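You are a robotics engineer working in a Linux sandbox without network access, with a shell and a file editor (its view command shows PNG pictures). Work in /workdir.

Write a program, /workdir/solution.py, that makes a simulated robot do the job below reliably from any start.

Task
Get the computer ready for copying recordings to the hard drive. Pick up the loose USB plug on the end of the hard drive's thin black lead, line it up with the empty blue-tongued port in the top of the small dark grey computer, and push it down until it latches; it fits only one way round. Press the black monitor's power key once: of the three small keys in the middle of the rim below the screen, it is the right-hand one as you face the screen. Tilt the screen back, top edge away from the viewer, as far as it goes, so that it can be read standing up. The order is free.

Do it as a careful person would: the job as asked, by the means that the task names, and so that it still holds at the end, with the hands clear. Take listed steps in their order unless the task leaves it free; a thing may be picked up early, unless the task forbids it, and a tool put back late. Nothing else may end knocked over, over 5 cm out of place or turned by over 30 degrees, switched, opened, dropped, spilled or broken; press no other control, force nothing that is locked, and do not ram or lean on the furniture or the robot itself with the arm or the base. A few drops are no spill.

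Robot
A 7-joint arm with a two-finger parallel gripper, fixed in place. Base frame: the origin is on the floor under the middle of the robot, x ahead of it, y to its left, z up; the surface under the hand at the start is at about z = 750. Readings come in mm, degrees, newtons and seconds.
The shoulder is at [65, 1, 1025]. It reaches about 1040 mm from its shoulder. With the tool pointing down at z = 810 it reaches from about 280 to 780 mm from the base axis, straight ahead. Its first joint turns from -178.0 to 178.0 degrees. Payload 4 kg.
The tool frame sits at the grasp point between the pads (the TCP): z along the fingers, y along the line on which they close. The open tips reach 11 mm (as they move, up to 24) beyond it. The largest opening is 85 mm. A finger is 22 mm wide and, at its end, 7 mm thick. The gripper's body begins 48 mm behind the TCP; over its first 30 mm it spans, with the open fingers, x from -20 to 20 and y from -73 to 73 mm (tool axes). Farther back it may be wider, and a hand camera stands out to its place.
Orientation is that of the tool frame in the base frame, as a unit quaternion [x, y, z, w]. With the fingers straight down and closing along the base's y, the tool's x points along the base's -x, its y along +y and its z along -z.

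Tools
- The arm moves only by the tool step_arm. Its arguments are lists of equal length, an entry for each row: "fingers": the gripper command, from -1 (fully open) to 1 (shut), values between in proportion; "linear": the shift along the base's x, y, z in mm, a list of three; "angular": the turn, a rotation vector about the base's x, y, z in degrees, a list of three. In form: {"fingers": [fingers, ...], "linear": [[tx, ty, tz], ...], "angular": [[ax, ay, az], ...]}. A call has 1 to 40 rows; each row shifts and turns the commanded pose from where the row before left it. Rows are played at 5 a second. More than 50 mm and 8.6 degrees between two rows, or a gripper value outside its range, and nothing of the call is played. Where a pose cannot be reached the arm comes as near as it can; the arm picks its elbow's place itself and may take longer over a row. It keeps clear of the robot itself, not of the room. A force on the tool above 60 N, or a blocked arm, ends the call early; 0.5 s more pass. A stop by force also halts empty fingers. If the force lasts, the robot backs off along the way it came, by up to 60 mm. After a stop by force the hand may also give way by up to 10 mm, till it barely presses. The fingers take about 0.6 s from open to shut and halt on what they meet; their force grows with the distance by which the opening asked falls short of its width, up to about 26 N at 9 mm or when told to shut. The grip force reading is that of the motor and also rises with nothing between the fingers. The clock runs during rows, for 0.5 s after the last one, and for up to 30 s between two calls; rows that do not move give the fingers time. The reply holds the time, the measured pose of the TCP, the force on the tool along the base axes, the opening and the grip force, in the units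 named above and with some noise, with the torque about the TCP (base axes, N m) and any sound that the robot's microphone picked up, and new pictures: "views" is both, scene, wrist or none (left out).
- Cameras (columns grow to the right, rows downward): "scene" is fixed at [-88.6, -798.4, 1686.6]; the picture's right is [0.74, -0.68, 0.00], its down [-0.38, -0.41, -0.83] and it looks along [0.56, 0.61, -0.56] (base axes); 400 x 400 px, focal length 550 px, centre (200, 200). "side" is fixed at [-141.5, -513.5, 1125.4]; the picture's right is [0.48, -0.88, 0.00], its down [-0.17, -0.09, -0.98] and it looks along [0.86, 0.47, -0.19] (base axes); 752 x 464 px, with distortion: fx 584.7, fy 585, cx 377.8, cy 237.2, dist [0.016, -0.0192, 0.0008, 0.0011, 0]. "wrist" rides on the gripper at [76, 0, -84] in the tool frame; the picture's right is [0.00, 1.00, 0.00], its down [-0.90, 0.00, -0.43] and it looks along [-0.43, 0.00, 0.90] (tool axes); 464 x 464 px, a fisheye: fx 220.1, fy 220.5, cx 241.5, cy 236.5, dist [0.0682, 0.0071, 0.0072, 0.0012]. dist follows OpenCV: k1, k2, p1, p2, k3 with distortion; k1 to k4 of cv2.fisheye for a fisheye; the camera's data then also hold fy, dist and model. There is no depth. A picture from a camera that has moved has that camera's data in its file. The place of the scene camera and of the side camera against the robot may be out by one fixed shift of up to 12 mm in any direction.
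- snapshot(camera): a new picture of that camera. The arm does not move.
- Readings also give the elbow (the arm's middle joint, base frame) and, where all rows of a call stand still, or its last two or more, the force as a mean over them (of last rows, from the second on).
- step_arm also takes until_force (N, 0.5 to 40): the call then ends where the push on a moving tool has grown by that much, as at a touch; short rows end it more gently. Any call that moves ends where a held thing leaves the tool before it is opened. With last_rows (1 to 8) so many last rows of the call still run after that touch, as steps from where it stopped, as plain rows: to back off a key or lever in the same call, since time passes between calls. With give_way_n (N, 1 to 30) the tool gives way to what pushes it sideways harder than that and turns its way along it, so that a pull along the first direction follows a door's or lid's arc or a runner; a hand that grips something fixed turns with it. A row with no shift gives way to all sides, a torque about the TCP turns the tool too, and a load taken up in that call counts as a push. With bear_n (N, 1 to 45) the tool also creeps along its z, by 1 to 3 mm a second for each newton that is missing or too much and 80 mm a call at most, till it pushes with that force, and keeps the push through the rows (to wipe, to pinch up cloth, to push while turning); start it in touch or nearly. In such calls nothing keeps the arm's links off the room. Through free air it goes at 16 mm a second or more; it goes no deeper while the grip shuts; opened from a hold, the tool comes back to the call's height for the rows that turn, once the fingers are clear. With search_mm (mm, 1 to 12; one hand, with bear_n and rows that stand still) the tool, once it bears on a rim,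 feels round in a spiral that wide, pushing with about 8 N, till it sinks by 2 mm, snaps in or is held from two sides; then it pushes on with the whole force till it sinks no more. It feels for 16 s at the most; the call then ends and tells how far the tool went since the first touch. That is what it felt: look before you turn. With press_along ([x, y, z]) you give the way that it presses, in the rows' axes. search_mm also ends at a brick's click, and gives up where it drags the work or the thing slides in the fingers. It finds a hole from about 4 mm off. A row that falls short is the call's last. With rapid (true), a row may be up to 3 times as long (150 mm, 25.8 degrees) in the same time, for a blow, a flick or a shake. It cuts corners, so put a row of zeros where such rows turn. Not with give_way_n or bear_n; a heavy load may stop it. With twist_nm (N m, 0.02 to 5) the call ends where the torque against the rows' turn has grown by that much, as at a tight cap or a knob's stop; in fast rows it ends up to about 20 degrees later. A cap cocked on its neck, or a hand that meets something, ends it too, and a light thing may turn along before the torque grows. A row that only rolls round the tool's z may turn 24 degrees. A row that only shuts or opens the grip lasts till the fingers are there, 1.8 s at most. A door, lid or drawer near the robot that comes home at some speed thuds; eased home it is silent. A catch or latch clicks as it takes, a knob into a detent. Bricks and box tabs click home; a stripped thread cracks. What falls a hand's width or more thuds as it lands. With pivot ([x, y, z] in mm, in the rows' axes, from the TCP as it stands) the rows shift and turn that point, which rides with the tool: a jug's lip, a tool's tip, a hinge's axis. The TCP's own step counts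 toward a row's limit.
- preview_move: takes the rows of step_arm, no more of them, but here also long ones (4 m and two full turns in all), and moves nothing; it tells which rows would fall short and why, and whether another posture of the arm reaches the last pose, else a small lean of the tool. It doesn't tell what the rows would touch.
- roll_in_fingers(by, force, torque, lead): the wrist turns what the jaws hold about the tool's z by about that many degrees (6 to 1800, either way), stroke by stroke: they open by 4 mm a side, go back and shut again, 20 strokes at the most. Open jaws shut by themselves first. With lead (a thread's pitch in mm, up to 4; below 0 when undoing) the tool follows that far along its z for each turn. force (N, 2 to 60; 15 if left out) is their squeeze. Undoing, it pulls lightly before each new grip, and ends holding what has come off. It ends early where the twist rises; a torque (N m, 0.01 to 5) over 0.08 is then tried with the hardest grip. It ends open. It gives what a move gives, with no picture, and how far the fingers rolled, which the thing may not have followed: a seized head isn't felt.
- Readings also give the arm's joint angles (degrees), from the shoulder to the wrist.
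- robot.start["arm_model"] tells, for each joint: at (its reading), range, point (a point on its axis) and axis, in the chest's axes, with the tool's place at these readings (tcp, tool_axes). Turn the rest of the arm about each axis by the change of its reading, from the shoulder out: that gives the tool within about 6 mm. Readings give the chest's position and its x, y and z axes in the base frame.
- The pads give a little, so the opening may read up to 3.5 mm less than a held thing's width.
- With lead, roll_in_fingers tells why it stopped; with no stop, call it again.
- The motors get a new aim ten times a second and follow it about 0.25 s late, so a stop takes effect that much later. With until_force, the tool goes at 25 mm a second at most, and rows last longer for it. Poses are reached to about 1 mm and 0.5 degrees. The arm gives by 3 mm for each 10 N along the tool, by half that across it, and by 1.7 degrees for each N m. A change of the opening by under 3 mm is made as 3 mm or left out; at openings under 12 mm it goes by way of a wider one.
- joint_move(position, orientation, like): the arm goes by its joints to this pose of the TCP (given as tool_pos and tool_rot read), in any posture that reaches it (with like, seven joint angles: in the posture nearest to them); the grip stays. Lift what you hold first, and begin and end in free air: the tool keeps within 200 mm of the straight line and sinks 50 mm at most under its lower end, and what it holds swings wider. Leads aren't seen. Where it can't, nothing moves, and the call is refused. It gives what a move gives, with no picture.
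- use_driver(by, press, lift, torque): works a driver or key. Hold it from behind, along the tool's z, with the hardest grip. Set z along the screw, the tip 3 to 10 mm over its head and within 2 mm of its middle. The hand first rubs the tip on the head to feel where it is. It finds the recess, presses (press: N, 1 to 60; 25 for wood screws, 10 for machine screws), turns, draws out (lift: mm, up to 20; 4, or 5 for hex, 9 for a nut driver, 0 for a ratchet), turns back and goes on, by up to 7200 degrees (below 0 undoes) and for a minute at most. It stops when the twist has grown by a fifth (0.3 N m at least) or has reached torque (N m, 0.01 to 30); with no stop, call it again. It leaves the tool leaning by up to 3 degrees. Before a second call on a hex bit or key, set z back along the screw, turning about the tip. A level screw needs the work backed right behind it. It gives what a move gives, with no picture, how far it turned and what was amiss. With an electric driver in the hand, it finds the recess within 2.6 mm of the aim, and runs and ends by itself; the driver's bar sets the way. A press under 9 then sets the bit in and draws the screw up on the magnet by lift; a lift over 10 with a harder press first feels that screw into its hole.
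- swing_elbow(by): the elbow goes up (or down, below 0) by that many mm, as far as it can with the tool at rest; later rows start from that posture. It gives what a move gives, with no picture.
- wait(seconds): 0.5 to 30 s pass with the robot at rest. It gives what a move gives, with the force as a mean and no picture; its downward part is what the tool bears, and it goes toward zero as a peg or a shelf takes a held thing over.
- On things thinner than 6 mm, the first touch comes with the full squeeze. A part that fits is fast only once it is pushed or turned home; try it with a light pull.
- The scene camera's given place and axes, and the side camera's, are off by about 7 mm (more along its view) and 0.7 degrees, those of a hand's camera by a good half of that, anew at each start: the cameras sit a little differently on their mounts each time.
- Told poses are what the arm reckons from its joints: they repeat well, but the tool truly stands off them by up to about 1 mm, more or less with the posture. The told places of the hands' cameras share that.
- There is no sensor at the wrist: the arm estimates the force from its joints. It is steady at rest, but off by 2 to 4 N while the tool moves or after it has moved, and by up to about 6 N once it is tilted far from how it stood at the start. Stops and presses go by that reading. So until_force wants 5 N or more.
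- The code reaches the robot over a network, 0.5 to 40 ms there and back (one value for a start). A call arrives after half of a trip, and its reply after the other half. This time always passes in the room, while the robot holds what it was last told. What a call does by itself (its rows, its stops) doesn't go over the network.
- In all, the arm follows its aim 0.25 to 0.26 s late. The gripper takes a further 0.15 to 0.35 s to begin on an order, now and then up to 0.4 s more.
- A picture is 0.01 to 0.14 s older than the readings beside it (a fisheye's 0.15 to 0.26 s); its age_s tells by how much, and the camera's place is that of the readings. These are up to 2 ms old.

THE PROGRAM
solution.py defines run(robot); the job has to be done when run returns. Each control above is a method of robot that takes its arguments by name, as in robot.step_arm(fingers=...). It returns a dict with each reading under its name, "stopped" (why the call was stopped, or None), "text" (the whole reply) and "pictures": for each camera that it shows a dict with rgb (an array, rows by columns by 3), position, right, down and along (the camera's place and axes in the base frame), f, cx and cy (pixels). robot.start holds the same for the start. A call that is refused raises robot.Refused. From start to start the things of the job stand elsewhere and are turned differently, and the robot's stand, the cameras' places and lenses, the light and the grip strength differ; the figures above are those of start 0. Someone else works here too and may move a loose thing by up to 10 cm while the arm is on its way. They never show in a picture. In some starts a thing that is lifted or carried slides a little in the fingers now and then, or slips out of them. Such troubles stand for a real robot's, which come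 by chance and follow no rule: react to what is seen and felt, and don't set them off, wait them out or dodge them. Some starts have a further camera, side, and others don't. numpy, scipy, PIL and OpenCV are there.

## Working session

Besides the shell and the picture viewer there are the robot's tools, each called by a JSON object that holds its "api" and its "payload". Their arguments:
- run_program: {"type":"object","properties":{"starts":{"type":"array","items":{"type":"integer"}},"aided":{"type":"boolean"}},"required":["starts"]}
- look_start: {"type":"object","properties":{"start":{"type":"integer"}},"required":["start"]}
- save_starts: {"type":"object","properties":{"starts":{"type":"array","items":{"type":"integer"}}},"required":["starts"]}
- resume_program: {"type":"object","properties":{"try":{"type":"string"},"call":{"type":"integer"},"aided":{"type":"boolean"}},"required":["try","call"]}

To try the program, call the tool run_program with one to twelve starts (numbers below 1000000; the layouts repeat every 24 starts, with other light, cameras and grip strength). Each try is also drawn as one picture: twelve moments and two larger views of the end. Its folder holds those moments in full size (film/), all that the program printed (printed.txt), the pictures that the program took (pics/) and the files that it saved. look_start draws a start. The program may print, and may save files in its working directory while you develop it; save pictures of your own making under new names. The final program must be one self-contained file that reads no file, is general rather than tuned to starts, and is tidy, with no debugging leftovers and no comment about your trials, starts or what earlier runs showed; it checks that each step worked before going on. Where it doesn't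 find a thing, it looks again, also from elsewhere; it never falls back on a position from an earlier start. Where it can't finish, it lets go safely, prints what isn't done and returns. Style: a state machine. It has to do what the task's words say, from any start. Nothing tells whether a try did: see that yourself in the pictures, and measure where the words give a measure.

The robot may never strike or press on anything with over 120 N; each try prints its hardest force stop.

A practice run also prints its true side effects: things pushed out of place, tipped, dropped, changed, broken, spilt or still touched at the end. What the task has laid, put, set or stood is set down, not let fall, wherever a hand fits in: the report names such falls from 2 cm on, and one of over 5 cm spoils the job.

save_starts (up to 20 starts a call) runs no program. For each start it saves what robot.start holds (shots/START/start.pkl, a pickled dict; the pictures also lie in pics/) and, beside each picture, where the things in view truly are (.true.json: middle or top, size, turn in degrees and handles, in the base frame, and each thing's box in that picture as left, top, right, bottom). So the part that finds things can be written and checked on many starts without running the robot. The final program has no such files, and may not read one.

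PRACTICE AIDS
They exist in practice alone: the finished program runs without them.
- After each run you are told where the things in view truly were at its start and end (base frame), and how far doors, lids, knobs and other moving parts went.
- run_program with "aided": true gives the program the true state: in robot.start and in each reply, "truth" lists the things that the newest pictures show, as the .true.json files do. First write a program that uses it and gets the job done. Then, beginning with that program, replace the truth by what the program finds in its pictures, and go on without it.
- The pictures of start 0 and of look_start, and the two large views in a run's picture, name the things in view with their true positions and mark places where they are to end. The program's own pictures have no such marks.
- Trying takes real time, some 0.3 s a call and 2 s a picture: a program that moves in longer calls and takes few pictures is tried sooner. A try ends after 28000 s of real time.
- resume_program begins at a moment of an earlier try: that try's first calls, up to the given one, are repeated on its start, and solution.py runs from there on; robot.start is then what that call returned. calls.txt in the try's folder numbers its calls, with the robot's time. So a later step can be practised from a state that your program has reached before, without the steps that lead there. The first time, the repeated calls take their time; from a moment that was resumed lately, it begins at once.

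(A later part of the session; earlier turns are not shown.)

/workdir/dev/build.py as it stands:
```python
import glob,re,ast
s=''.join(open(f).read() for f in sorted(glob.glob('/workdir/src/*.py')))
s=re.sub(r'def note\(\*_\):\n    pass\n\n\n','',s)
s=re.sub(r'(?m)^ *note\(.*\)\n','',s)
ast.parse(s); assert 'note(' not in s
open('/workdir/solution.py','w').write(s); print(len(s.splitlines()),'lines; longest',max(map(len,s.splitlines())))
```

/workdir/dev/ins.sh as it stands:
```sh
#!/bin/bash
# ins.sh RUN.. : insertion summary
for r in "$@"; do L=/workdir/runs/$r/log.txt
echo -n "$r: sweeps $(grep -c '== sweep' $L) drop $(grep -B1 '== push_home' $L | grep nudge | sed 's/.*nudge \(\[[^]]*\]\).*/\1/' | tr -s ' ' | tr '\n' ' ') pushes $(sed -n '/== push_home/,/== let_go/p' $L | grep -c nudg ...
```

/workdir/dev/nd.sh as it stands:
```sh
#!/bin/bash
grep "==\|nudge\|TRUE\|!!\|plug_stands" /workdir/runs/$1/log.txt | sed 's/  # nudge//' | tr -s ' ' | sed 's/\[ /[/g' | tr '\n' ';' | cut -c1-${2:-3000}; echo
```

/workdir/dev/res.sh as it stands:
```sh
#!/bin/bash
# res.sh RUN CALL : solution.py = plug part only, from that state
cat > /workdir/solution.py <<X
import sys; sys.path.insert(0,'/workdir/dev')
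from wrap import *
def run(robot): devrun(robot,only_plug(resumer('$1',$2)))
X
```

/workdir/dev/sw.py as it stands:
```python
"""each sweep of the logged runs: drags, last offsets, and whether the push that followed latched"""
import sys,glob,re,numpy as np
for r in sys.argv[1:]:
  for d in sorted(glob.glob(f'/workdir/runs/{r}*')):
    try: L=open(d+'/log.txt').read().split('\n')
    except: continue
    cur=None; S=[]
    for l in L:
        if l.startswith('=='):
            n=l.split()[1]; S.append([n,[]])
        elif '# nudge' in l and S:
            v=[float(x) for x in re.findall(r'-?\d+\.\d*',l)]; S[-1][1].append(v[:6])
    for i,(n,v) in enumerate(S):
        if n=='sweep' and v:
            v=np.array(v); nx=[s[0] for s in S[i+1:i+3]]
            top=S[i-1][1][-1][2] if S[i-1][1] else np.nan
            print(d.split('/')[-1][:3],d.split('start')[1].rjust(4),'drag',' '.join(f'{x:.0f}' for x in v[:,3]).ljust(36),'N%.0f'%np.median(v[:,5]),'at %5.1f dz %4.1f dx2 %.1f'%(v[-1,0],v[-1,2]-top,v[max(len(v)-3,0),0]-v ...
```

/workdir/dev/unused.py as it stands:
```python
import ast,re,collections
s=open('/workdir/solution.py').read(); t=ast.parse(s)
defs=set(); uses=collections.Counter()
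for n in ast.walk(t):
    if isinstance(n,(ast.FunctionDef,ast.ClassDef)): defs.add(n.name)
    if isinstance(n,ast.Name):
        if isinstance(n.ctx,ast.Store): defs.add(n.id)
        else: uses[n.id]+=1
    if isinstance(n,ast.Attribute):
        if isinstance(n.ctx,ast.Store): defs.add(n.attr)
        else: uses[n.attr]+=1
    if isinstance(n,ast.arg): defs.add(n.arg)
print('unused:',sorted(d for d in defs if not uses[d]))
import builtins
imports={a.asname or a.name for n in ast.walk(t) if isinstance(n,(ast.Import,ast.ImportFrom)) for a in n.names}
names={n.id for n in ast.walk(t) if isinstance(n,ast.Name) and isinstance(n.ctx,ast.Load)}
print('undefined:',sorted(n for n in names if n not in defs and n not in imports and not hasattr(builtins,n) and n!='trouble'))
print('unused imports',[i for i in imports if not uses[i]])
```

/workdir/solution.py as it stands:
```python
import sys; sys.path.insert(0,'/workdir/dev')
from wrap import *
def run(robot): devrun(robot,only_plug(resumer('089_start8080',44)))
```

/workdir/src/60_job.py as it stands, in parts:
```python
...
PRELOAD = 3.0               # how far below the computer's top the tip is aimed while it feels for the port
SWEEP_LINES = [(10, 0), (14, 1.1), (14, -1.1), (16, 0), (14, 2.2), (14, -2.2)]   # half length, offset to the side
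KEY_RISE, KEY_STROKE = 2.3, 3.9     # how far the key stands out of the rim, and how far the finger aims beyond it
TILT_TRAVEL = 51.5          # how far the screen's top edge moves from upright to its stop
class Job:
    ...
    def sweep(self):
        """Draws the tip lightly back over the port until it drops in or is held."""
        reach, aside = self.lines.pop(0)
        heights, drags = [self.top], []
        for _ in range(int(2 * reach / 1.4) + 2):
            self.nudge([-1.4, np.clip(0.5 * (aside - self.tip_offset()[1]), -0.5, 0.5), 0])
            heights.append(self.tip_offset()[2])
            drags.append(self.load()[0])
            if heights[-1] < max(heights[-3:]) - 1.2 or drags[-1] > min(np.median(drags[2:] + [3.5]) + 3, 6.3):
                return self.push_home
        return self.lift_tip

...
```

```bash
cd /workdir && python3 dev/sw.py 090; grep "step_" runs/090_start8080/log.txt | head -12 | cut -c1-90; dev/nd.sh 090_start8080 900
```

```text
090 8080 drag 4 4 4 4 4 3 4 4 6 4 4 5 4 5 5 3 4 5 4 5 4 4 N3 at -16.5 dz -0.1 dx2 3.1 lift_tip/touch_top 3
090 8080 drag 1 2 4 3 2 2 2 2 2 3 4 3 4            N6 at  -2.8 dz -3.1 dx2 3.4 OK 11
1 step_ 216.0 [829.1, 122.6, 924.4] F [-3.1, -1.1, 0.1] o 14.8 28.7 q [23, 64, 2, 92, -38,
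2 step_ 216.7 [828.9, 120.8, 923.0] F [-2.3, -0.7, 0.3] o 14.8 28.9 q [23, 64, 2, 92, -38,
3 step_ 222.3 [828.7, 120.9, 909.9] F [0.4, -1.4, 0.8] o 14.8 29.1 q [23, 66, 2, 92, -38, 
4 step_ 223.4 [828.7, 121.0, 910.1] F [-0.3, -1.3, 3.0] o 14.8 28.8 q [23, 65, 2, 92, -38,
5 step_ 224.6 [828.6, 121.0, 910.0] F [1.7, -1.6, 2.6] o 14.8 29.7 q [23, 66, 2, 92, -38, 
6 step_ 225.7 [827.5, 121.2, 910.0] F [1.5, -1.2, 3.7] o 14.8 28.8 q [23, 66, 2, 92, -38, 
7 step_ 226.8 [826.1, 121.2, 910.0] F [1.4, -1.4, 3.3] o 14.8 28.3 q [24, 65, 2, 92, -38, 
8 step_ 227.9 [824.2, 121.7, 909.9] F [1.9, -1.1, 2.8] o 14.8 28.7 q [24, 65, 2, 92, -38, 
9 step_ 229.0 [823.3, 122.1, 909.8] F [1.9, -0.9, 3.2] o 14.8 28.6 q [24, 65, 2, 93, -38, 
10 step_ 230.1 [822.3, 122.6, 909.8] F [1.2, -0.6, 2.9] o 14.8 28.9 q [24, 65, 2, 93, -38,
11 step_ 231.2 [820.4, 123.0, 909.7] F [1.9, -1.4, 4.2] o 14.8 28.8 q [24, 65, 2, 93, -38,
12 step_ 232.3 [818.7, 123.3, 909.9] F [1.7, -1.6, 2.9] o 14.8 29.0 q [24, 65, 2, 94, -38,
== touch_top call 0; [14.1 1.2 0. ] [2.8 -0.1 0.5] ; [13.9 1.2 0.1] [2.1 -0.1 2.7] ;== sweep call 4; [13.7 1.1 -0. ] [4.1 0. 2.3] ; [12.7 1. 0. ] [3.8 0.4 3.4] ; [11.3 0.8 0. ] [3.8 0.2 3. ] ; [9.5 0.8 -0. ] [4.2 0.6 2.5] ; [8.4 1. -0.2] [4.1 0.7 2.9] ; [7.3 1.3 -0.2] [3.4 0.9 2.6] ; [5.5 1.2 -0.2] [4.2 0.3 3.9] ; [3.7 1.1 -0.1] [4.1 0. 2.6] ; [3.1 1.2 -0.1] [5.5 -1.1 3.7] ; [0.7 0.8 -0.1] [4.3 -0.7 3.4] ; [-0.3 0.9 -0.1] [4. -0.6 2.9] ; [-1.6 0.9 -0. ] [5. -0.4 3.5] ; [-3.1 1. -0. ] [4.3 -1.4 4.3] ; [-3.9 1.2 -0. ] [5.4 -0.7 3.5] ; [-5.8 1.1 -0.2] [5.4 -1. 2.8] ; [-7.1 1.3 -0. ] [3.4 0.8 2.7] ; [-8.8 1.2 0.2] [4.2 0.8 2.2] ; [-10.5 1.4 -0.1] [5.3 0.3 3.2] ; [-13. 0.9 -0.2] [4.1 -0.4 5. ] ; [-13.4 0.9 -0.2] [4.6 -0.8 5.2] ; [-14.5 1. -0.2] [4.3 0.4 4.5] ; [-16.5 0.8 -0. ] [4.1 0.2 3.6] ;==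 lift_tip call 26; [-16.5 0.8 0.1] [1.3 -0.2 2.1] ; [-16.6 0.8 0.3] [2.1 1.1 -0.8] ; [-16.2 0.8 10.3
```

```bash
cd /workdir && for d in runs/071_* runs/084_* runs/087_*; do r=$(basename $d); dev/ins.sh $r | sed 's/pushes.*last/last/; s/L .*//' | head -1 | cut -c1-110; done
```

```text
071_start242: sweeps 1 drop [ 2.8 -0.4 -3.6]  last [ 2.7 -0.7 -13.2] [ 0.1 0.6 15.1]  
071_start243: sweeps 1 drop [ 2.7 -0.4 -4.2]  last [ 2.3 -0.3 -13. ] [ 0.6 0.9 13.2]  
071_start249: sweeps 1 drop [-1.8 -0.1 -0.4]  last [-1.6 -0.3 -9.7] [-0.1 -0.1 16.1]  
071_start252: sweeps 1 drop [-0.3 -0.1 -2.6]  last [ -0.1 0.5 -11.8] [-0.7 0.7 13.5]  
071_start255: sweeps 1 drop [ 1.5 0.1 -2.5]  last [ 1.2 0.3 -11.9] [ 1.1 0.6 13.9]  
071_start256: sweeps 1 drop [-0.4 0.2 -3.5]  last [ -0.4 0.7 -12.8] [ 1.6 -0.9 14.4]  
071_start257: sweeps 1 drop [ 3.2 0. -2.8]  last [ 2.5 -1.3 -11.9] [ 3.3 0.9 22. ]  
071_start258: sweeps 1 drop [ 1.8 -0.2 -3. ]  last [ 1.6 -0.4 -12.1] [ 2.5 0.1 13.8]  
071_start261: sweeps 0 drop  last  
071_start262: sweeps 1 drop [-0.8 0.1 -2.4]  last [ -0.6 0.5 -11.9] [ 1.8 1. 11.7]  
071_start263: sweeps 1 drop [-1.3 0.1 -2. ]  last [ -1.1 1.1 -11.4] [ 0.1 0.6 14.8]  
071_start282: sweeps 1 drop [-0.5 -0.4 -4.4]  last [ 0.3 -0.1 -13.4] [ 1.9 3.3 20.8] 2.0 
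084_start288: sweeps 1 drop [ 4.3 -0.4 -2.2]  last [ 5.2 -0.2 -11.5] [-4.8 0.6 17. ]  
084_start289: sweeps 2 drop [ 0.7 0.9 -2.4]  last [ 0.3 1. -11.9] [ 4.3 -0.3 14. ]  
084_start292: sweeps 1 drop [-1.9 0.4 -1. ]  last [ -1.5 0.4 -10.9] [ 1.3 -0.5 14.8]  
084_start293: sweeps 1 drop [-1.3 0.4 -2.7]  last [ -0.5 0.2 -12.1] [-1.2 -0. 14.3]  
084_start294: sweeps 1 drop [-0.2 0. -2.6]  last [ 1.3 0. -11.8] [ 0.7 0.4 15. ]  
084_start295: sweeps 1 drop [ 5.7 -0.5 -2. ]  last [ 6.2 -0.6 -11.1] [ 0.3 0.6 22.1]  
084_start296: sweeps 1 drop [-0.9 0.4 -2.4]  last [ -0.4 0.2 -11.5] [ 1.3 -0.5 13. ]  
084_start298: sweeps 1 drop [ 0.4 -0.1 -3.9]  last [ 1.8 -0.2 -13.1] [ 0.5 0.2 15.7]  
084_start299: sweeps 1 drop [ 1.2 -0.2 -4. ]  last [ 2.5 -0. -13.2] [-0.2 0.4 15.4]  
084_start301: sweeps 1 drop [ 4. 0.3 -2.6]  last [ 4.1 0.3 -11.4] [ 0.5 1.4 14.4]  
084_start302: sweeps 1 drop [-0.7 -0.5 -3.7]  last [ -0.5 -0.5 -12.6] [ 0.8 -0. 14.8]  
084_start308: sweeps 1 drop [-1.1 0.3 -1.4]  last [ 0.5 0.2 -11. ] [ 1.1 0.1 15. ]  
087_start8080: sweeps 1 drop [-1. -0.4 -2.4]  last [ -0.6 0.2 -11.7] [ 0.7 -0.4 14.8]  
```

```bash
cd /workdir && python3 - <<'E'
p='src/60_job.py'; s=open(p).read()
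old="SWEEP_LINES = [(10, 0), (14, 1.1), (14, -1.1), (16, 0), (14, 2.2), (14, -2.2)]   # half length, offset to the side\n"
new="SWEEP_LINES = [(10, 0)] + [(15, y) for y in (1.1, -1.1, 0, 2.2, -2.2, 0.5, -0.5, 1.6, -1.6)]   # half length, offset\n"
assert old in s; s=s.replace(old,new)
old="""        heights, drags = [self.top], []
"""
new="""        heights, drags = [self.top], [0]
"""
assert old in s; s=s.replace(old,new)
old="""            if heights[-1] < max(heights[-3:]) - 1.2 or drags[-1] > min(np.median(drags[2:] + [3.5]) + 3, 6.3):
"""
new="""            held = min(drags[-2:]) > min(np.median(drags[3:-2] + [3.5]) + 3, 6.3)
            if held or heights[-1] < max(heights[-3:]) - 1.2:
"""
assert old in s; s=s.replace(old,new)
open(p,'w').write(s)
E
cat dev/exp_misgrip.py; cat runs/082_start1/solution.py; head -3 runs/082_start1/calls.txt; cat runs/068_start210/solution.py; head -2 runs/068_start210/calls.txt; dev/res.sh 087_start8080 78
```

```text
import sys; sys.path.insert(0,'/workdir/dev')
from wrap import *
from core import *
CASES={0:(6,0),1:(0,20),4:(0,-20),5:(3,12),6:(-4,0),7:(0,32),8:(3,-30)}
def prep(job):
    c=[t for t in job.robot.start['truth'] if t['name']=='small computer'][0]['centre']
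    import geo
    lay=min(range(24),key=lambda k:np.linalg.norm(np.subtract(geo.truth(k)['small computer']['centre'],c)))
    slide,pitch=CASES[lay]; LOG('!! CASE',lay,slide,pitch)
    def grip_faces():
        self=job
        arm, place, ahead = self.arm, self.plug.place, heading(self.plug.yaw)
        nom = turn(heading(self.plug.yaw + 90), EDGE_LEAN - 90) @ frame(-UP, -ahead)
        npos = place - 12.4 * ahead + 1.2 * UP - nom @ [11, 0, FINGERTIP]
        axes = turn(heading(self.plug.yaw + 90), pitch) @ nom
        position = npos + nom@[0,0,21] - axes@[0,0,21] + slide*ahead
        position[2] += max(0, DESK+1.2-min((position+axes@[s,0,FINGERTIP])[2] for s in(-11,11)))
        arm.grip(35); arm.go(position - 30 * axes[:, 2], axes); arm.move(position, axes, 5, until_force=10); arm.grip(0)
        self.tip = nom.T @ (place + PLUG_MIDDLE * ahead + PLUG_WIDTH / 2 * UP - npos) * [1, 0, 1]
        return self.bring_plug
    job.grip_faces=grip_faces
    job.recover=lambda: None; job.finish_part=lambda: None
    job.recover.__name__='stop'; job.finish_part.__name__='done'
    return job.next_part
def run(robot): devrun(robot,prep)
import sys; sys.path.insert(0,'/workdir/dev')
from wrap import *
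def run(robot): devrun(robot,only_plug(resumer('081_start1',74)))
1 1.3 s step_arm
2 4.0 s joint_move
3 6.8 s joint_move
import sys; sys.path.insert(0,'/workdir/dev')
from wrap import *
def truth(job):
    r=job.robot.snapshot(camera='wrist'); t={x['name']:x for x in r['truth']}.get('hard drive plug'); LOG('  # TRUE',t and (t['centre'],t['tilt']))
old=core.Job.push_home
def push_home(self):
    truth(self)
    for _ in range(3): self.press(0,0,8)
    for i in range(16):
        if self.tip_offset()[0]<0.5: break
        self.press(-min(3+i,12),0,8)
        if i%3==2: truth(self)
    truth(self)
    return old(self)
core.Job.push_home=push_home
def run(robot): devrun(robot,only_plug(resumer('062_start210',76)))
1 1.4 s step_arm
2 4.3 s joint_move
```

{"api": "resume_program", "payload": {"try": "086_start8080", "call": 78, "aided": true}}

```text
start 8080: the program ran to its end; ended at 201 s after 30 calls; force stops 0; side effects: none; picture: runs/091_start8080/film.png
truly, at the start (base frame, mm): hard drive plug middle [442.0, -159.0, 757.0], turned 33.0 degrees; small computer middle [896.0, 78.0, 815.0], turned -103.0 degrees; monitor screen middle [636.0, -334.0, 962.0], turned to 0.0 degrees (shut -15.0, open 4.0)
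truly, at the end (base frame, mm): hard drive plug middle [834.0, 118.0, 891.0], turned -103.0 degrees; small computer middle [896.0, 78.0, 815.0], turned -103.0 degrees; monitor screen middle [636.0, -334.0, 962.0], turned to 0.0 degrees (shut -15.0, open 4.0); computer power button middle [818.0, 53.0, 881.0], slid to -0.0 (shut 0.0, open 2.0); hard drive lead middle [752.0, 94.0, 824.0]; capo lever middle [739.0, 265.0, 755.0], turned to 0.0 degrees (shut 0.0, open -24.0); video plug middle [938.0, -5.0, 895.0], turned -103.0 degrees; external hard drive middle [714.0, -1.0, 758.0], turned -119.0 degrees; ukulele capo middle [732.0, 292.0, 755.0], turned -90.0 degrees; monitor video lead middle [777.0, -123.0, 787.0]; computer plug middle [1018.0, -60.0, 880.0], turned -90.0 degrees; stubby screwdriver middle [925.0, 370.0, 766.0], turned -65.0 degrees; computer cord middle [998.0, -52.0, 780.0]; monitor cord middle [758.0, -159.0, 763.0]; wax tin lid middle [785.0, 435.0, 768.0], turned -90.0 degrees; monitor plug middle [1018.0, -180.0, 880.0], turned -90.0 degrees
truly, parts that move: monitor screen turns from -15 (shut) to 4 (open) degrees: 0 at the start, 0 to 0 on the way, 0 at the end; computer power button slides from 0 (shut) to 2 (open) mm: -0 at the start, -0 to -0 on the way, -0 at the end; capo lever turns from 0 (shut) to -24 (open) degrees: 0 at the start, 0 to 0 on the way, 0 at the end
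END ['the plug is not latched in its port', 'the power key is not pressed', 'the screen is not tilted back']
```

```bash
cd /workdir && python3 dev/sw.py 091; dev/nd.sh 091_start8080 700
```

```text
091 8080 drag 7 6 6 5 5 6 7                        N5 at  -0.7 dz  nan dx2 2.9 OK 10
== sweep call 0; [7.4 -0.2 0.2] [7.2 -2. 4. ] ; [5.7 -0.1 0.4] [6. -1.7 3.7] ; [4.9 -0.1 0.3] [6.2 -2.1 4.7] ; [3.4 0.2 0.2] [4.8 -1.9 5.3] ; [2.2 -0. 0.4] [5. -1.5 5. ] ; [1.1 -0.1 0.2] [5.7 -1. 5. ] ; [-0.7 -0.2 -2.6] [7.4 -1. 1.1] ;== push_home call 7; [-0.6 -0.2 -3. ] [2.1 -1.7 4.8] ; [-0.7 -0.2 -3.7] [-0.1 -2.6 6.5] ; [-0.6 0. -5.6] [0.8 -2. 6.8] ; [-0.6 0.1 -6. ] [-2. -2.1 8.9] ; [-0.7 0. -6.2] [0.3 -1.2 10.1] ; [-0.7 -0. -6.6] [-1. -0.1 13. ] ; [-0.7 0.3 -7.1] [0.1 -0.2 14.9] ; [-0.8 0.3 -7.6] [-1.3 -0.3 17. ] ; [-0.4 -0.2 -7.9] [-1.7 -0.8 19.3] ; [-0.4 -0.4 -12. ] [0.6 1. 15.6] ;== let_go call 17; [-0.4 -0.3 -11.9] [1.7 1.3 13.8] ; [-0.4 -0.4 -11.9] [-0.2 0.5 11.6] ; [-0.4 -0.4 -12. 
```

```bash
cd /workdir && dev/res.sh 081_start1 74
```

```text
(no output)
```

{"api": "resume_program", "payload": {"try": "081_start1", "call": 74, "aided": true}}

```text
start 1: the program ran to its end; ended at 235 s after 54 calls; force stops 0; side effects: none; picture: runs/092_start1/film.png
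truly, at the start (base frame, mm): hard drive plug middle [442.0, -159.0, 757.0], turned 33.0 degrees; small computer middle [895.0, 124.0, 815.0], turned -179.0 degrees; monitor screen middle [636.0, -334.0, 962.0], turned to 0.0 degrees (shut -15.0, open 4.0); long white string offcut middle [314.0, -342.0, 754.0]; long white string offcut middle [282.0, -443.0, 755.0]; torn plain string sleeve middle [298.0, -419.0, 752.0], its own corners [[246.0, -384.0, 752.0], [258.0, -467.0, 752.0], [340.0, -471.0, 752.0], [343.0, -364.0, 752.0]], 100% lying open; felt pick middle [251.0, -479.0, 754.0], turned -90.0 degrees; side cutting pliers middle [352.0, -279.0, 757.0], turned -90.0 degrees; medium old black string middle [307.0, -488.0, 753.0]; peach-dot string sleeve middle [338.0, -448.0, 752.0], its own corners [[284.0, -407.0, 752.0], [299.0, -504.0, 752.0], [394.0, -490.0, 752.0], [376.0, -390.0, 752.0]], 100% lying open; opened string packet middle [366.0, -414.0, 755.0], turned -52.0 degrees; long old black string middle [349.0, -465.0, 757.0]; mahogany ukulele g string middle [366.0, -566.0, 818.0], slid to 0.0 (shut 0.0, open 3.0); mahogany ukulele c string middle [376.0, -571.0, 818.0], slid to 0.0 (shut 0.0, open 3.0)
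truly, at the end (base frame, mm): hard drive plug middle [918.0, 194.0, 891.0], turned -179.0 degrees; small computer middle [895.0, 124.0, 815.0], turned -179.0 degrees; monitor screen middle [636.0, -334.0, 962.0], turned to 0.0 degrees (shut -15.0, open 4.0); computer power button middle [852.0, 193.0, 881.0], slid to -0.0 (shut 0.0, open 2.0); hard drive lead middle [797.0, 130.0, 845.0]; video plug middle [825.0, 63.0, 895.0], turned -179.0 degrees; capo lever middle [739.0, 265.0, 755.0], turned to 0.0 degrees (shut 0.0, open -24.0); ukulele capo middle [732.0, 292.0, 755.0], turned -90.0 degrees; stubby screwdriver middle [925.0, 370.0, 766.0], turned -65.0 degrees; external hard drive middle [726.0, 7.0, 758.0], turned -132.0 degrees; computer plug middle [1018.0, -60.0, 880.0], turned -90.0 degrees; wax tin lid middle [785.0, 435.0, 768.0], turned -90.0 degrees; computer cord middle [936.0, -56.0, 781.0]; wax tin middle [785.0, 435.0, 760.0], turned -90.0 degrees; monitor video lead middle [745.0, -112.0, 788.0]; shelf light cord middle [925.0, 500.0, 1179.0]
truly, parts that move: monitor screen turns from -15 (shut) to 4 (open) degrees: 0 at the start, 0 to 0 on the way, 0 at the end; mahogany ukulele g string slides from 0 (shut) to 3 (open) mm: 0 at the start, 0 to 0 on the way, 0 at the end; mahogany ukulele c string slides from 0 (shut) to 3 (open) mm: 0 at the start, 0 to 0 on the way, 0 at the end; computer power button slides from 0 (shut) to 2 (open) mm: -0 at the start, -0 to -0 on the way, -0 at the end; capo lever turns from 0 (shut) to -24 (open) degrees: 0 at the start, 0 to 0 on the way, 0 at the end
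END ['the plug is not latched in its port', 'the power key is not pressed', 'the screen is not tilted back']
```

```bash
cd /workdir && dev/res.sh 062_start210 76
```

```text
(no output)
```

{"api": "resume_program", "payload": {"try": "060_start210", "call": 77, "aided": true}}

```text
start 210: the program ran to its end; ended at 234 s after 47 calls; force stops 0; side effects: none; picture: runs/093_start210/film.png
truly, at the start (base frame, mm): hard drive plug middle [442.0, 41.0, 757.0], turned 33.0 degrees; small computer middle [810.0, 333.0, 815.0], turned -92.0 degrees; monitor screen middle [636.0, -134.0, 962.0], turned to 0.0 degrees (shut -15.0, open 4.0); tuner display middle [516.0, -95.0, 800.0], turned to -0.0 degrees (shut -150.0, open 150.0); mahogany ukulele g string tuning peg middle [445.0, -149.0, 776.0], turned to -0.0 degrees (shut 0.0, open 360.0); nail clipper lever middle [437.0, -193.0, 768.0], turned to -0.0 degrees (shut 0.0, open 28.0); mahogany ukulele c string tuning peg middle [460.0, -118.0, 768.0], turned to -0.0 degrees (shut 0.0, open 360.0); mahogany ukulele a string tuning peg middle [521.0, -186.0, 776.0], turned to -0.0 degrees (shut 0.0, open 360.0); clip tuner middle [513.0, -104.0, 774.0], turned -26.0 degrees; nail clipper middle [436.0, -187.0, 756.0], turned -80.0 degrees; mahogany ukulele e string tuning peg middle [536.0, -155.0, 767.0], turned to -0.0 degrees (shut 0.0, open 360.0); mahogany ukulele g string middle [366.0, -366.0, 818.0], slid to 0.0 (shut 0.0, open 3.0); mahogany ukulele c string middle [376.0, -371.0, 818.0], slid to 0.0 (shut 0.0, open 3.0); pliers handle middle [433.0, -78.0, 758.0], turned to -0.0 degrees (shut 0.0, open 62.0); mahogany ukulele e string middle [386.0, -376.0, 818.0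], slid to 0.0 (shut 0.0, open 3.0); opened string packet middle [366.0, -214.0, 755.0], turned -52.0 degrees
truly, at the end (base frame, mm): hard drive plug middle [740.0, 359.0, 892.0], turned -91.0 degrees; small computer middle [810.0, 333.0, 815.0], turned -92.0 degrees; monitor screen middle [636.0, -134.0, 962.0], turned to 0.0 degrees (shut -15.0, open 4.0); computer power button middle [739.0, 293.0, 881.0], slid to -0.0 (shut 0.0, open 2.0); hard drive lead middle [677.0, 328.0, 819.0]; capo lever middle [739.0, 465.0, 755.0], turned to 0.0 degrees (shut 0.0, open -24.0); video plug middle [868.0, 260.0, 895.0], turned -92.0 degrees; ukulele capo middle [733.0, 492.0, 755.0], turned -90.0 degrees; external hard drive middle [703.0, 200.0, 758.0], turned -116.0 degrees; monitor video lead middle [764.0, 91.0, 785.0]; wax tin lid middle [785.0, 635.0, 768.0], turned -90.0 degrees; wax tin middle [785.0, 635.0, 760.0], turned -90.0 degrees; monitor cord middle [759.0, 41.0, 763.0]; stubby screwdriver middle [925.0, 570.0, 766.0], turned -65.0 degrees; computer cord middle [970.0, 199.0, 778.0]; computer plug middle [1018.0, 140.0, 880.0], turned -90.0 degrees
truly, parts that move: monitor screen turns from -15 (shut) to 4 (open) degrees: 0 at the start, 0 to 0 on the way, 0 at the end; tuner display turns from -150 (shut) to 150 (open) degrees: -0 at the start, -0 to -0 on the way, -0 at the end; mahogany ukulele g string tuning peg turns from 0 (shut) to 360 (open) degrees: -0 at the start, -0 to -0 on the way, -0 at the end; nail clipper lever turns from 0 (shut) to 28 (open) degrees: -0 at the start, -0 to -0 on the way, -0 at the end; mahogany ukulele c string tuning peg turns from 0 (shut) to 360 (open) degrees: -0 at the start, -0 to -0 on the way, -0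 at the end; mahogany ukulele a string tuning peg turns from 0 (shut) to 360 (open) degrees: -0 at the start, -0 to -0 on the way, -0 at the end; mahogany ukulele e string tuning peg turns from 0 (shut) to 360 (open) degrees: -0 at the start, -0 to -0 on the way, -0 at the end; mahogany ukulele g string slides from 0 (shut) to 3 (open) mm: 0 at the start, 0 to 0 on the way, 0 at the end
END ['the plug is not latched in its port', 'the power key is not pressed', 'the screen is not tilted back']
```

```bash
cd /workdir && python3 dev/sw.py 092 093; grep '!!\|plug_stands' runs/09[23]*/log.txt
```

```text
092    1 drag 1 2 4 7 8                            N2 at   6.4 dz  0.2 dx2 1.8 OK 31
093  210 drag 2 3 4                                N5 at   6.5 dz -2.8 dx2 3.0 OK 26
runs/092_start1/log.txt:  # plug_stands 0.7
runs/093_start210/log.txt:  # plug_stands 0.77
```

```bash
cd /workdir && python3 dev/unused.py; python3 dev/build.py && cp solution.py dev/final_094.py && diff dev/final_085.py solution.py
```

```text
unused: ['run']
undefined: ['devrun', 'only_plug', 'resumer']
unused imports ['*']
1222 lines; longest 120
600c600
< SWEEP_LINES = [(10, 0), (14, 1.1), (14, -1.1), (16, 0), (14, 2.2), (14, -2.2)]   # half length, offset to the side
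---
> SWEEP_LINES = [(10, 0)] + [(15, y) for y in (1.1, -1.1, 0, 2.2, -2.2, 0.5, -0.5, 1.6, -1.6)]   # half length, offset
1057c1057
<         heights, drags = [self.top], []
---
>         heights, drags = [self.top], [0]
1062c1062,1063
<             if heights[-1] < max(heights[-3:]) - 1.2 or drags[-1] > min(np.median(drags[2:] + [3.5]) + 3, 6.3):
---
>             held = min(drags[-2:]) > min(np.median(drags[3:-2] + [3.5]) + 3, 6.3)
>             if held or heights[-1] < max(heights[-3:]) - 1.2:
```

{"api": "run_program", "payload": {"starts": [24000,24050,24099,24149,24199,24249,24300,24352,24401,24450,24501,24551]}}

```text
start 24000: the program ran to its end; ended at 292 s after 166 calls; force stops 0; side effects: none; picture: runs/094_start24000/film.png
truly, at the start (base frame, mm): hard drive plug middle [442.0, -159.0, 757.0], turned 33.0 degrees; small computer middle [878.0, 175.0, 815.0], turned 172.0 degrees; monitor screen middle [636.0, -334.0, 962.0], turned to 0.0 degrees (shut -15.0, open 4.0)
truly, at the end (base frame, mm): hard drive plug middle [912.0, 241.0, 891.0], turned 172.0 degrees; small computer middle [878.0, 175.0, 815.0], turned 172.0 degrees; monitor screen middle [649.0, -329.0, 968.0], turned to -15.0 degrees (shut -15.0, open 4.0)
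truly, parts that move: monitor screen turns from -15 (shut) to 4 (open) degrees: 0 at the start, -15 to 0.2 on the way, -15 at the end; tuner display turns from -150 (shut) to 150 (open) degrees: -0 at the start, -0 to -0 on the way, -0 at the end; computer power button slides from 0 (shut) to 2 (open) mm: -0 at the start, -0 to -0 on the way, -0 at the end; capo lever turns from 0 (shut) to -24 (open) degrees: 0 at the start, 0 to 0 on the way, 0 at the end; spruce ukulele c string tuning peg turns from 0 (shut) to 360 (open) degrees: -0 at the start, -0 to -0 on the way, -0 at the end; spruce ukulele g string tuning peg turns from 0 (shut) to 360 (open) degrees: -0 at the start, -0 to -0 on the way, -0 at the end; spruce ukulele e string tuning peg turns from 0 (shut) to 360 (open) degrees: 0 at the start, 0 to 0 on the way, 0 at the end; pliers handle turns from 0 (shut) to 62 (open) degrees: -0 at the start, -0 to -0 on the way, -0 at the end

start 24050: the program ran to its end; ended at 355 s after 190 calls; force stops 0; side effects: none; picture: runs/094_start24050/film.png
truly, at the start (base frame, mm): hard drive plug middle [442.0, -159.0, 757.0], turned 33.0 degrees; small computer middle [887.0, 132.0, 815.0], turned -98.0 degrees; monitor screen middle [636.0, -334.0, 962.0], turned to 0.0 degrees (shut -15.0, open 4.0); hard drive lead middle [540.0, -27.0, 753.0]
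truly, at the end (base frame, mm): hard drive plug middle [822.0, 166.0, 891.0], turned -98.0 degrees; small computer middle [887.0, 132.0, 815.0], turned -98.0 degrees; monitor screen middle [649.0, -328.0, 968.0], turned to -15.0 degrees (shut -15.0, open 4.0)
truly, parts that move: monitor screen turns from -15 (shut) to 4 (open) degrees: 0 at the start, -15 to 0.4 on the way, -15 at the end; tuner display turns from -150 (shut) to 150 (open) degrees: -0 at the start, -0 to -0 on the way, -0 at the end; computer power button slides from 0 (shut) to 2 (open) mm: -0 at the start, -0 to -0 on the way, -0 at the end; capo lever turns from 0 (shut) to -24 (open) degrees: 0 at the start, 0 to 0 on the way, 0 at the end; spruce ukulele e string tuning peg turns from 0 (shut) to 360 (open) degrees: 0 at the start, 0 to 0 on the way, 0 at the end; pliers handle turns from 0 (shut) to 62 (open) degrees: -0 at the start, -0 to -0 on the way, -0 at the end; mahogany ukulele c string tuning peg turns from 0 (shut) to 360 (open) degrees: -0 at the start, -0 to -0 on the way, -0 at the end; mahogany ukulele g string tuning peg turns from 0 (shut) to 360 (open) degrees: -0 at the start, -0 to -0 on the way, -0 at the end

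start 24099: the program ran to its end; ended at 343 s after 181 calls; force stops 0; side effects: none; picture: runs/094_start24099/film.png
truly, at the start (base frame, mm): hard drive plug middle [442.0, -159.0, 757.0], turned 33.0 degrees; small computer middle [881.0, 111.0, 815.0], turned -98.0 degrees; monitor power key middle [621.0, -348.0, 820.0], slid to -0.0 (shut 0.0, open 1.0); monitor screen middle [636.0, -334.0, 962.0], turned to 0.0 degrees (shut -15.0, open 4.0)
truly, at the end (base frame, mm): hard drive plug middle [815.0, 145.0, 891.0], turned -97.0 degrees; small computer middle [881.0, 111.0, 815.0], turned -98.0 degrees; monitor power key middle [602.0, -361.0, 836.0], slid to -0.0 (shut 0.0, open 1.0); monitor screen middle [649.0, -328.0, 968.0], turned to -15.0 degrees (shut -15.0, open 4.0)
truly, parts that move: monitor power key slides from 0 (shut) to 1 (open) mm: -0 at the start, -0 to -0 on the way, -0 at the end; monitor screen turns from -15 (shut) to 4 (open) degrees: 0 at the start, -15 to 0.3 on the way, -15 at the end; computer power button slides from 0 (shut) to 2 (open) mm: -0 at the start, -0 to -0 on the way, -0 at the end; capo lever turns from 0 (shut) to -24 (open) degrees: 0 at the start, 0 to 0 on the way, 0 at the end; tuner display turns from -150 (shut) to 150 (open) degrees: -0 at the start, -0 to -0 on the way, -0 at the end; pliers handle turns from 0 (shut) to 62 (open) degrees: -0 at the start, -0 to -0 on the way, -0 at the end; mahogany ukulele c string tuning peg turns from 0 (shut) to 360 (open) degrees: -0 at the start, -0 to -0 on the way, -0 at the end; mahogany ukulele g string tuning peg turns from 0 (shut) to 360 (open) degrees: -0 at the start, -0 to -0 on the way, -0 at the end

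start 24149: the program ran to its end; ended at 288 s after 162 calls; force stops 0; side effects: none; picture: runs/094_start24149/film.png
truly, at the start (base frame, mm): hard drive plug middle [442.0, -209.0, 757.0], turned 33.0 degrees; small computer middle [851.0, 60.0, 815.0], turned 178.0 degrees; monitor screen middle [636.0, -384.0, 962.0], turned to 0.0 degrees (shut -15.0, open 4.0)
truly, at the end (base frame, mm): hard drive plug middle [878.0, 129.0, 891.0], turned 178.0 degrees; small computer middle [851.0, 60.0, 815.0], turned 178.0 degrees; monitor screen middle [648.0, -378.0, 968.0], turned to -15.0 degrees (shut -15.0, open 4.0)
truly, parts that move: monitor screen turns from -15 (shut) to 4 (open) degrees: 0 at the start, -15 to 0.3 on the way, -15 at the end; computer power button slides from 0 (shut) to 2 (open) mm: -0 at the start, -0 to -0 on the way, -0 at the end; capo lever turns from 0 (shut) to -24 (open) degrees: 0 at the start, 0 to 0 on the way, 0 at the end; spruce ukulele g string tuning peg turns from 0 (shut) to 360 (open) degrees: -0 at the start, -0 to -0 on the way, -0 at the end; spruce ukulele a string tuning peg turns from 0 (shut) to 360 (open) degrees: 0 at the start, 0 to 0 on the way, 0 at the end; spruce ukulele e string tuning peg turns from 0 (shut) to 360 (open) degrees: 0 at the start, 0 to 0 on the way, 0 at the end; pliers handle turns from 0 (shut) to 62 (open) degrees: -0 at the start, -0 to -0 on the way, -0 at the end; tuner display turns from -150 (shut) to 150 (open) degrees: -0 at the start, -0 to -0 on the way, -0 at the end

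start 24199: the program ran to its end; ended at 294 s after 170 calls; force stops 0; side effects: none; picture: runs/094_start24199/film.png
truly, at the start (base frame, mm): hard drive plug middle [442.0, -159.0, 757.0], turned 33.0 degrees; small computer middle [850.0, 46.0, 815.0], turned 180.0 degrees; monitor screen middle [636.0, -334.0, 962.0], turned to 0.0 degrees (shut -15.0, open 4.0); hard drive lead middle [540.0, -27.0, 753.0]; video plug middle [779.0, -14.0, 895.0], turned 180.0 degrees; tuner display middle [516.0, -295.0, 800.0], turned to -0.0 degrees (shut -150.0, open 150.0); pliers handle middle [433.0, -278.0, 758.0], turned to -0.0 degrees (shut 0.0, open 62.0); external hard drive middle [690.0, -25.0, 758.0], turned -90.0 degrees; clip tuner middle [513.0, -304.0, 774.0], turned -26.0 degrees; side cutting pliers middle [352.0, -279.0, 757.0], turned -90.0 degrees; mahogany ukulele c string tuning peg middle [460.0, -318.0, 768.0], turned to -0.0 degrees (shut 0.0, open 360.0); medium white string offcut middle [422.0, -297.0, 752.0]; tuner clip lever middle [510.0, -309.0, 761.0], turned to -3.3 degrees (shut -3.0, open 20.0); mahogany ukulele g string tuning peg middle [445.0, -349.0, 776.0], turned to -0.0 degrees (shut 0.0, open 360.0)
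truly, at the end (base frame, mm): hard drive plug middle [876.0, 116.0, 891.0], turned 180.0 degrees; small computer middle [850.0, 46.0, 815.0], turned 180.0 degrees; monitor screen middle [649.0, -328.0, 968.0], turned to -15.0 degrees (shut -15.0, open 4.0)
truly, parts that move: monitor screen turns from -15 (shut) to 4 (open) degrees: 0 at the start, -15 to 0.2 on the way, -15 at the end; tuner display turns from -150 (shut) to 150 (open) degrees: -0 at the start, -0 to -0 on the way, -0 at the end; pliers handle turns from 0 (shut) to 62 (open) degrees: -0 at the start, -0 to -0 on the way, -0 at the end; mahogany ukulele c string tuning peg turns from 0 (shut) to 360 (open) degrees: -0 at the start, -0 to -0 on the way, -0 at the end; tuner clip lever turns from -3 (shut) to 20 (open) degrees: -3.3 at the start, -3.3 to -3.3 on the way, -3.3 at the end; mahogany ukulele g string tuning peg turns from 0 (shut) to 360 (open) degrees: -0 at the start, -0 to -0 on the way, -0 at the end; spruce ukulele e string tuning peg turns from 0 (shut) to 360 (open) degrees: 0 at the start, 0 to 0 on the way, 0 at the end; spruce ukulele a string tuning peg turns from 0 (shut) to 360 (open) degrees: 0 at the start, 0 to 0 on the way, 0 at the end

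start 24249: the program ran to its end; ended at 468 s after 284 calls; force stops 0; side effects: none; picture: runs/094_start24249/film.png
truly, at the start (base frame, mm): hard drive plug middle [442.0, -159.0, 757.0], turned 33.0 degrees; small computer middle [886.0, 126.0, 815.0], turned -82.0 degrees; monitor power key middle [621.0, -348.0, 820.0], slid to -0.0 (shut 0.0, open 1.0); monitor screen middle [636.0, -334.0, 962.0], turned to 0.0 degrees (shut -15.0, open 4.0); spruce ukulele e string tuning peg middle [548.0, 339.0, 765.0], turned to 0.0 degrees (shut 0.0, open 360.0); hard drive lead middle [540.0, -27.0, 753.0]
truly, at the end (base frame, mm): hard drive plug middle [814.0, 142.0, 891.0], turned -82.0 degrees; small computer middle [886.0, 126.0, 815.0], turned -82.0 degrees; monitor power key middle [602.0, -361.0, 836.0], slid to -0.0 (shut 0.0, open 1.0); monitor screen middle [648.0, -328.0, 968.0], turned to -15.0 degrees (shut -15.0, open 4.0)
truly, parts that move: monitor power key slides from 0 (shut) to 1 (open) mm: -0 at the start, -0 to -0 on the way, -0 at the end; monitor screen turns from -15 (shut) to 4 (open) degrees: 0 at the start, -15 to 0.3 on the way, -15 at the end; spruce ukulele e string tuning peg turns from 0 (shut) to 360 (open) degrees: 0 at the start, 0 to 0 on the way, 0 at the end; computer power button slides from 0 (shut) to 2 (open) mm: -0 at the start, -0 to -0 on the way, -0 at the end; capo lever turns from 0 (shut) to -24 (open) degrees: 0 at the start, 0 to 0 on the way, 0 at the end; tuner display turns from -150 (shut) to 150 (open) degrees: -0 at the start, -0 to -0 on the way, -0 at the end; pliers handle turns from 0 (shut) to 62 (open) degrees: -0 at the start, -0 to -0 on the way, -0 at the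 end; mahogany ukulele c string tuning peg turns from 0 (shut) to 360 (open) degrees: -0 at the start, -0 to -0 on the way, -0 at the end

start 24300: the program ran to its end; ended at 315 s after 169 calls; force stops 0; side effects: none; picture: runs/094_start24300/film.png
truly, at the start (base frame, mm): hard drive plug middle [236.0, -460.0, 757.0], turned -12.0 degrees; small computer middle [670.0, -479.0, 815.0], turned -123.0 degrees; monitor screen middle [249.0, -721.0, 962.0], turned to 0.0 degrees (shut -15.0, open 4.0); side cutting pliers middle [88.0, -482.0, 757.0], turned -135.0 degrees; long white string offcut middle [16.0, -499.0, 754.0]
truly, at the end (base frame, mm): hard drive plug middle [624.0, -419.0, 891.0], turned -122.0 degrees; small computer middle [670.0, -479.0, 815.0], turned -123.0 degrees; monitor screen middle [263.0, -726.0, 968.0], turned to -15.0 degrees (shut -15.0, open 4.0)
truly, parts that move: monitor screen turns from -15 (shut) to 4 (open) degrees: 0 at the start, -15 to 0.2 on the way, -15 at the end; computer power button slides from 0 (shut) to 2 (open) mm: -0 at the start, -0 to -0 on the way, -0 at the end; capo lever turns from 0 (shut) to -24 (open) degrees: 0 at the start, 0 to 0 on the way, 0 at the end; spruce ukulele c string tuning peg turns from 0 (shut) to 360 (open) degrees: -0 at the start, -0 to -0 on the way, -0 at the end; spruce ukulele g string tuning peg turns from 0 (shut) to 360 (open) degrees: -0 at the start, -0 to -0 on the way, -0 at the end; spruce ukulele a string tuning peg turns from 0 (shut) to 360 (open) degrees: 0 at the start, 0 to 0 on the way, 0 at the end; tuner display turns from -150 (shut) to 150 (open) degrees: -0 at the start, -0 to -0 on the way, -0 at the end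; pliers handle turns from 0 (shut) to 62 (open) degrees: -0 at the start, -0 to -0 on the way, -0 at the end

start 24352: the program ran to its end; ended at 338 s after 179 calls; force stops 0; side effects: none; picture: runs/094_start24352/film.png
truly, at the start (base frame, mm): hard drive plug middle [442.0, -159.0, 757.0], turned 33.0 degrees; small computer middle [896.0, 78.0, 815.0], turned -103.0 degrees; monitor power key middle [621.0, -348.0, 820.0], slid to -0.0 (shut 0.0, open 1.0); monitor screen middle [636.0, -334.0, 962.0], turned to 0.0 degrees (shut -15.0, open 4.0); torn plain string sleeve middle [298.0, -419.0, 752.0], its own corners [[246.0, -384.0, 752.0], [258.0, -467.0, 752.0], [340.0, -471.0, 752.0], [343.0, -364.0, 752.0]], 100% lying open; side cutting pliers middle [352.0, -279.0, 757.0], turned -90.0 degrees; felt pick middle [251.0, -479.0, 754.0], turned -90.0 degrees; opened string packet middle [366.0, -414.0, 755.0], turned -52.0 degrees; peach-dot string sleeve middle [338.0, -448.0, 752.0], its own corners [[284.0, -407.0, 752.0], [299.0, -504.0, 752.0], [394.0, -490.0, 752.0], [376.0, -390.0, 752.0]], 100% lying open; medium old black string middle [307.0, -488.0, 753.0]; long old black string middle [349.0, -465.0, 757.0]; mahogany ukulele g string middle [366.0, -566.0, 818.0], slid to 0.0 (shut 0.0, open 3.0); mahogany ukulele g string tuning peg middle [445.0, -349.0, 776.0], turned to -0.0 degrees (shut 0.0, open 360.0); mahogany ukulele c string middle [376.0, -571.0, 818.0], slid to 0.0 (shut 0.0, open 3.0); nail clipper lever middle [437.0, -393.0, 768.0], turned to -0.0 degrees (shut 0.0, open 28.0); medium white string offcut middle [422.0, -297.0, 752.0]
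truly, at the end (base frame, mm): hard drive plug middle [834.0, 119.0, 891.0], turned -103.0 degrees; small computer middle [896.0, 78.0, 815.0], turned -103.0 degrees; monitor power key middle [602.0, -360.0, 836.0], slid to -0.0 (shut 0.0, open 1.0); monitor screen middle [648.0, -328.0, 968.0], turned to -15.0 degrees (shut -15.0, open 4.0)
truly, parts that move: monitor power key slides from 0 (shut) to 1 (open) mm: -0 at the start, -0 to -0 on the way, -0 at the end; monitor screen turns from -15 (shut) to 4 (open) degrees: 0 at the start, -15 to 0.3 on the way, -15 at the end; mahogany ukulele g string slides from 0 (shut) to 3 (open) mm: 0 at the start, 0 to 0 on the way, 0 at the end; mahogany ukulele g string tuning peg turns from 0 (shut) to 360 (open) degrees: -0 at the start, -0 to -0 on the way, -0 at the end; mahogany ukulele c string slides from 0 (shut) to 3 (open) mm: 0 at the start, 0 to 0 on the way, 0 at the end; nail clipper lever turns from 0 (shut) to 28 (open) degrees: -0 at the start, -0 to -0 on the way, -0 at the end; monitor dimmer key slides from 0 (shut) to 1 (open) mm: -0 at the start, -0 to -0 on the way, -0 at the end; monitor brighter key slides from 0 (shut) to 1 (open) mm: -0 at the start, -0 to -0 on the way, -0 at the end

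start 24401: the program ran to its end; ended at 343 s after 185 calls; force stops 0; side effects: none; picture: runs/094_start24401/film.png
truly, at the start (base frame, mm): hard drive plug middle [442.0, -159.0, 757.0], turned 33.0 degrees; small computer middle [898.0, 94.0, 815.0], turned -74.0 degrees; monitor screen middle [636.0, -334.0, 962.0], turned to 0.0 degrees (shut -15.0, open 4.0)
truly, at the end (base frame, mm): hard drive plug middle [824.0, 99.0, 891.0], turned -75.0 degrees; small computer middle [898.0, 94.0, 815.0], turned -74.0 degrees; monitor power key middle [602.0, -360.0, 836.0], slid to -0.0 (shut 0.0, open 1.0); monitor screen middle [648.0, -328.0, 968.0], turned to -15.0 degrees (shut -15.0, open 4.0)
truly, parts that move: monitor screen turns from -15 (shut) to 4 (open) degrees: 0 at the start, -15 to 0.3 on the way, -15 at the end; computer power button slides from 0 (shut) to 2 (open) mm: -0 at the start, -0 to -0 on the way, -0 at the end; capo lever turns from 0 (shut) to -24 (open) degrees: 0 at the start, 0 to 0 on the way, 0 at the end; spruce ukulele g string tuning peg turns from 0 (shut) to 360 (open) degrees: -0 at the start, -0 to -0 on the way, -0 at the end; tuner display turns from -150 (shut) to 150 (open) degrees: -0 at the start, -0 to -0 on the way, -0 at the end; pliers handle turns from 0 (shut) to 62 (open) degrees: -0 at the start, -0 to -0 on the way, -0 at the end; mahogany ukulele c string tuning peg turns from 0 (shut) to 360 (open) degrees: -0 at the start, -0 to -0 on the way, -0 at the end; mahogany ukulele g string tuning peg turns from 0 (shut) to 360 (open) degrees: -0 at the start, -0 to -0 on the way, -0 at the end

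start 24450: the program ran to its end; ended at 329 s after 179 calls; force stops 0; side effects: none; picture: runs/094_start24450/film.png
truly, at the start (base frame, mm): hard drive plug middle [442.0, 41.0, 757.0], turned 33.0 degrees; small computer middle [810.0, 333.0, 815.0], turned -92.0 degrees; monitor screen middle [636.0, -134.0, 962.0], turned to 0.0 degrees (shut -15.0, open 4.0)
truly, at the end (base frame, mm): hard drive plug middle [741.0, 361.0, 891.0], turned -92.0 degrees; small computer middle [810.0, 333.0, 815.0], turned -92.0 degrees; monitor screen middle [648.0, -128.0, 968.0], turned to -15.0 degrees (shut -15.0, open 4.0)
truly, parts that move: monitor screen turns from -15 (shut) to 4 (open) degrees: 0 at the start, -15 to 0.1 on the way, -15 at the end; computer power button slides from 0 (shut) to 2 (open) mm: -0 at the start, -0 to -0 on the way, -0 at the end; spruce ukulele c string tuning peg turns from 0 (shut) to 360 (open) degrees: -0 at the start, -0 to -0 on the way, -0 at the end; spruce ukulele e string tuning peg turns from 0 (shut) to 360 (open) degrees: 0 at the start, 0 to 0 on the way, 0 at the end; spruce ukulele g string tuning peg turns from 0 (shut) to 360 (open) degrees: -0 at the start, -0 to -0 on the way, -0 at the end; spruce ukulele a string tuning peg turns from 0 (shut) to 360 (open) degrees: 0 at the start, 0 to 0 on the way, 0 at the end; capo lever turns from 0 (shut) to -24 (open) degrees: 0 at the start, 0 to 0 on the way, 0 at the end; pliers handle turns from 0 (shut) to 62 (open) degrees: -0 at the start, -0 to -0 on the way, -0 at the end

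start 24501: the program ran to its end; ended at 415 s after 239 calls; force stops 0; side effects: none; picture: runs/094_start24501/film.png
truly, at the start (base frame, mm): hard drive plug middle [442.0, -209.0, 757.0], turned 33.0 degrees; small computer middle [905.0, 158.0, 815.0], turned -95.0 degrees; monitor screen middle [636.0, -384.0, 962.0], turned to 0.0 degrees (shut -15.0, open 4.0)
truly, at the end (base frame, mm): hard drive plug middle [838.0, 188.0, 892.0], turned -95.0 degrees; small computer middle [905.0, 158.0, 815.0], turned -95.0 degrees; monitor screen middle [649.0, -379.0, 968.0], turned to -15.0 degrees (shut -15.0, open 4.0)
truly, parts that move: monitor screen turns from -15 (shut) to 4 (open) degrees: 0 at the start, -15 to 0.2 on the way, -15 at the end; tuner display turns from -150 (shut) to 150 (open) degrees: -0 at the start, -0 to -0 on the way, -0 at the end; computer power button slides from 0 (shut) to 2 (open) mm: -0 at the start, -0 to -0 on the way, -0 at the end; capo lever turns from 0 (shut) to -24 (open) degrees: 0 at the start, 0 to 0 on the way, 0 at the end; spruce ukulele a string tuning peg turns from 0 (shut) to 360 (open) degrees: 0 at the start, 0 to 0 on the way, 0 at the end; pliers handle turns from 0 (shut) to 62 (open) degrees: -0 at the start, -0 to -0 on the way, -0 at the end; mahogany ukulele c string tuning peg turns from 0 (shut) to 360 (open) degrees: -0 at the start, -0 to -0 on the way, -0 at the end; mahogany ukulele g string tuning peg turns from 0 (shut) to 360 (open) degrees: -0 at the start, -0 to -0 on the way, -0 at the end

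start 24551: the program ran to its end; ended at 313 s after 176 calls; force stops 0; side effects: clipper tipped; mouse tipped; mouse was pushed out of place; clipper was pushed out of place; felt pick was pushed out of place; picture: runs/094_start24551/film.png
truly, at the start (base frame, mm): hard drive plug middle [200.0, -495.0, 757.0], turned -12.0 degrees; small computer middle [688.0, -568.0, 815.0], turned -141.0 degrees; monitor power key middle [193.0, -756.0, 820.0], slid to -0.0 (shut 0.0, open 1.0); monitor screen middle [214.0, -757.0, 962.0], turned to 0.0 degrees (shut -15.0, open 4.0); side cutting pliers middle [52.0, -517.0, 757.0], turned -135.0 degrees; pliers handle middle [110.0, -574.0, 758.0], turned to -0.0 degrees (shut 0.0, open 62.0); long white string offcut middle [-20.0, -534.0, 754.0]; medium white string offcut middle [88.0, -579.0, 752.0]; tuner display middle [157.0, -644.0, 800.0], turned to -0.0 degrees (shut -150.0, open 150.0); medium white string offcut middle [-15.0, -561.0, 756.0]; mahogany ukulele c string tuning peg middle [101.0, -621.0, 768.0], turned to -0.0 degrees (shut 0.0, open 360.0)
truly, at the end (base frame, mm): hard drive plug middle [664.0, -498.0, 891.0], turned -140.0 degrees; small computer middle [688.0, -568.0, 815.0], turned -141.0 degrees; monitor power key middle [165.0, -757.0, 837.0], slid to -0.0 (shut 0.0, open 1.0); monitor screen middle [222.0, -767.0, 969.0], turned to -15.0 degrees (shut -15.0, open 4.0)
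truly, parts that move: monitor power key slides from 0 (shut) to 1 (open) mm: -0 at the start, -0 to -0 on the way, -0 at the end; monitor screen turns from -15 (shut) to 4 (open) degrees: 0 at the start, -15 to 0.5 on the way, -15 at the end; pliers handle turns from 0 (shut) to 62 (open) degrees: -0 at the start, -0 to 0.1 on the way, -0 at the end; tuner display turns from -150 (shut) to 150 (open) degrees: -0 at the start, -0.1 to -0 on the way, -0.1 at the end; mahogany ukulele c string tuning peg turns from 0 (shut) to 360 (open) degrees: -0 at the start, -0 to -0 on the way, 0 at the end; computer power button slides from 0 (shut) to 2 (open) mm: -0 at the start, -0 to -0 on the way, -0 at the end; capo lever turns from 0 (shut) to -24 (open) degrees: 0 at the start, 0 to 0 on the way, 0 at the end; spruce ukulele c string tuning peg turns from 0 (shut) to 360 (open) degrees: -0 at the start, -0 to -0 on the way, -0 at the end
```

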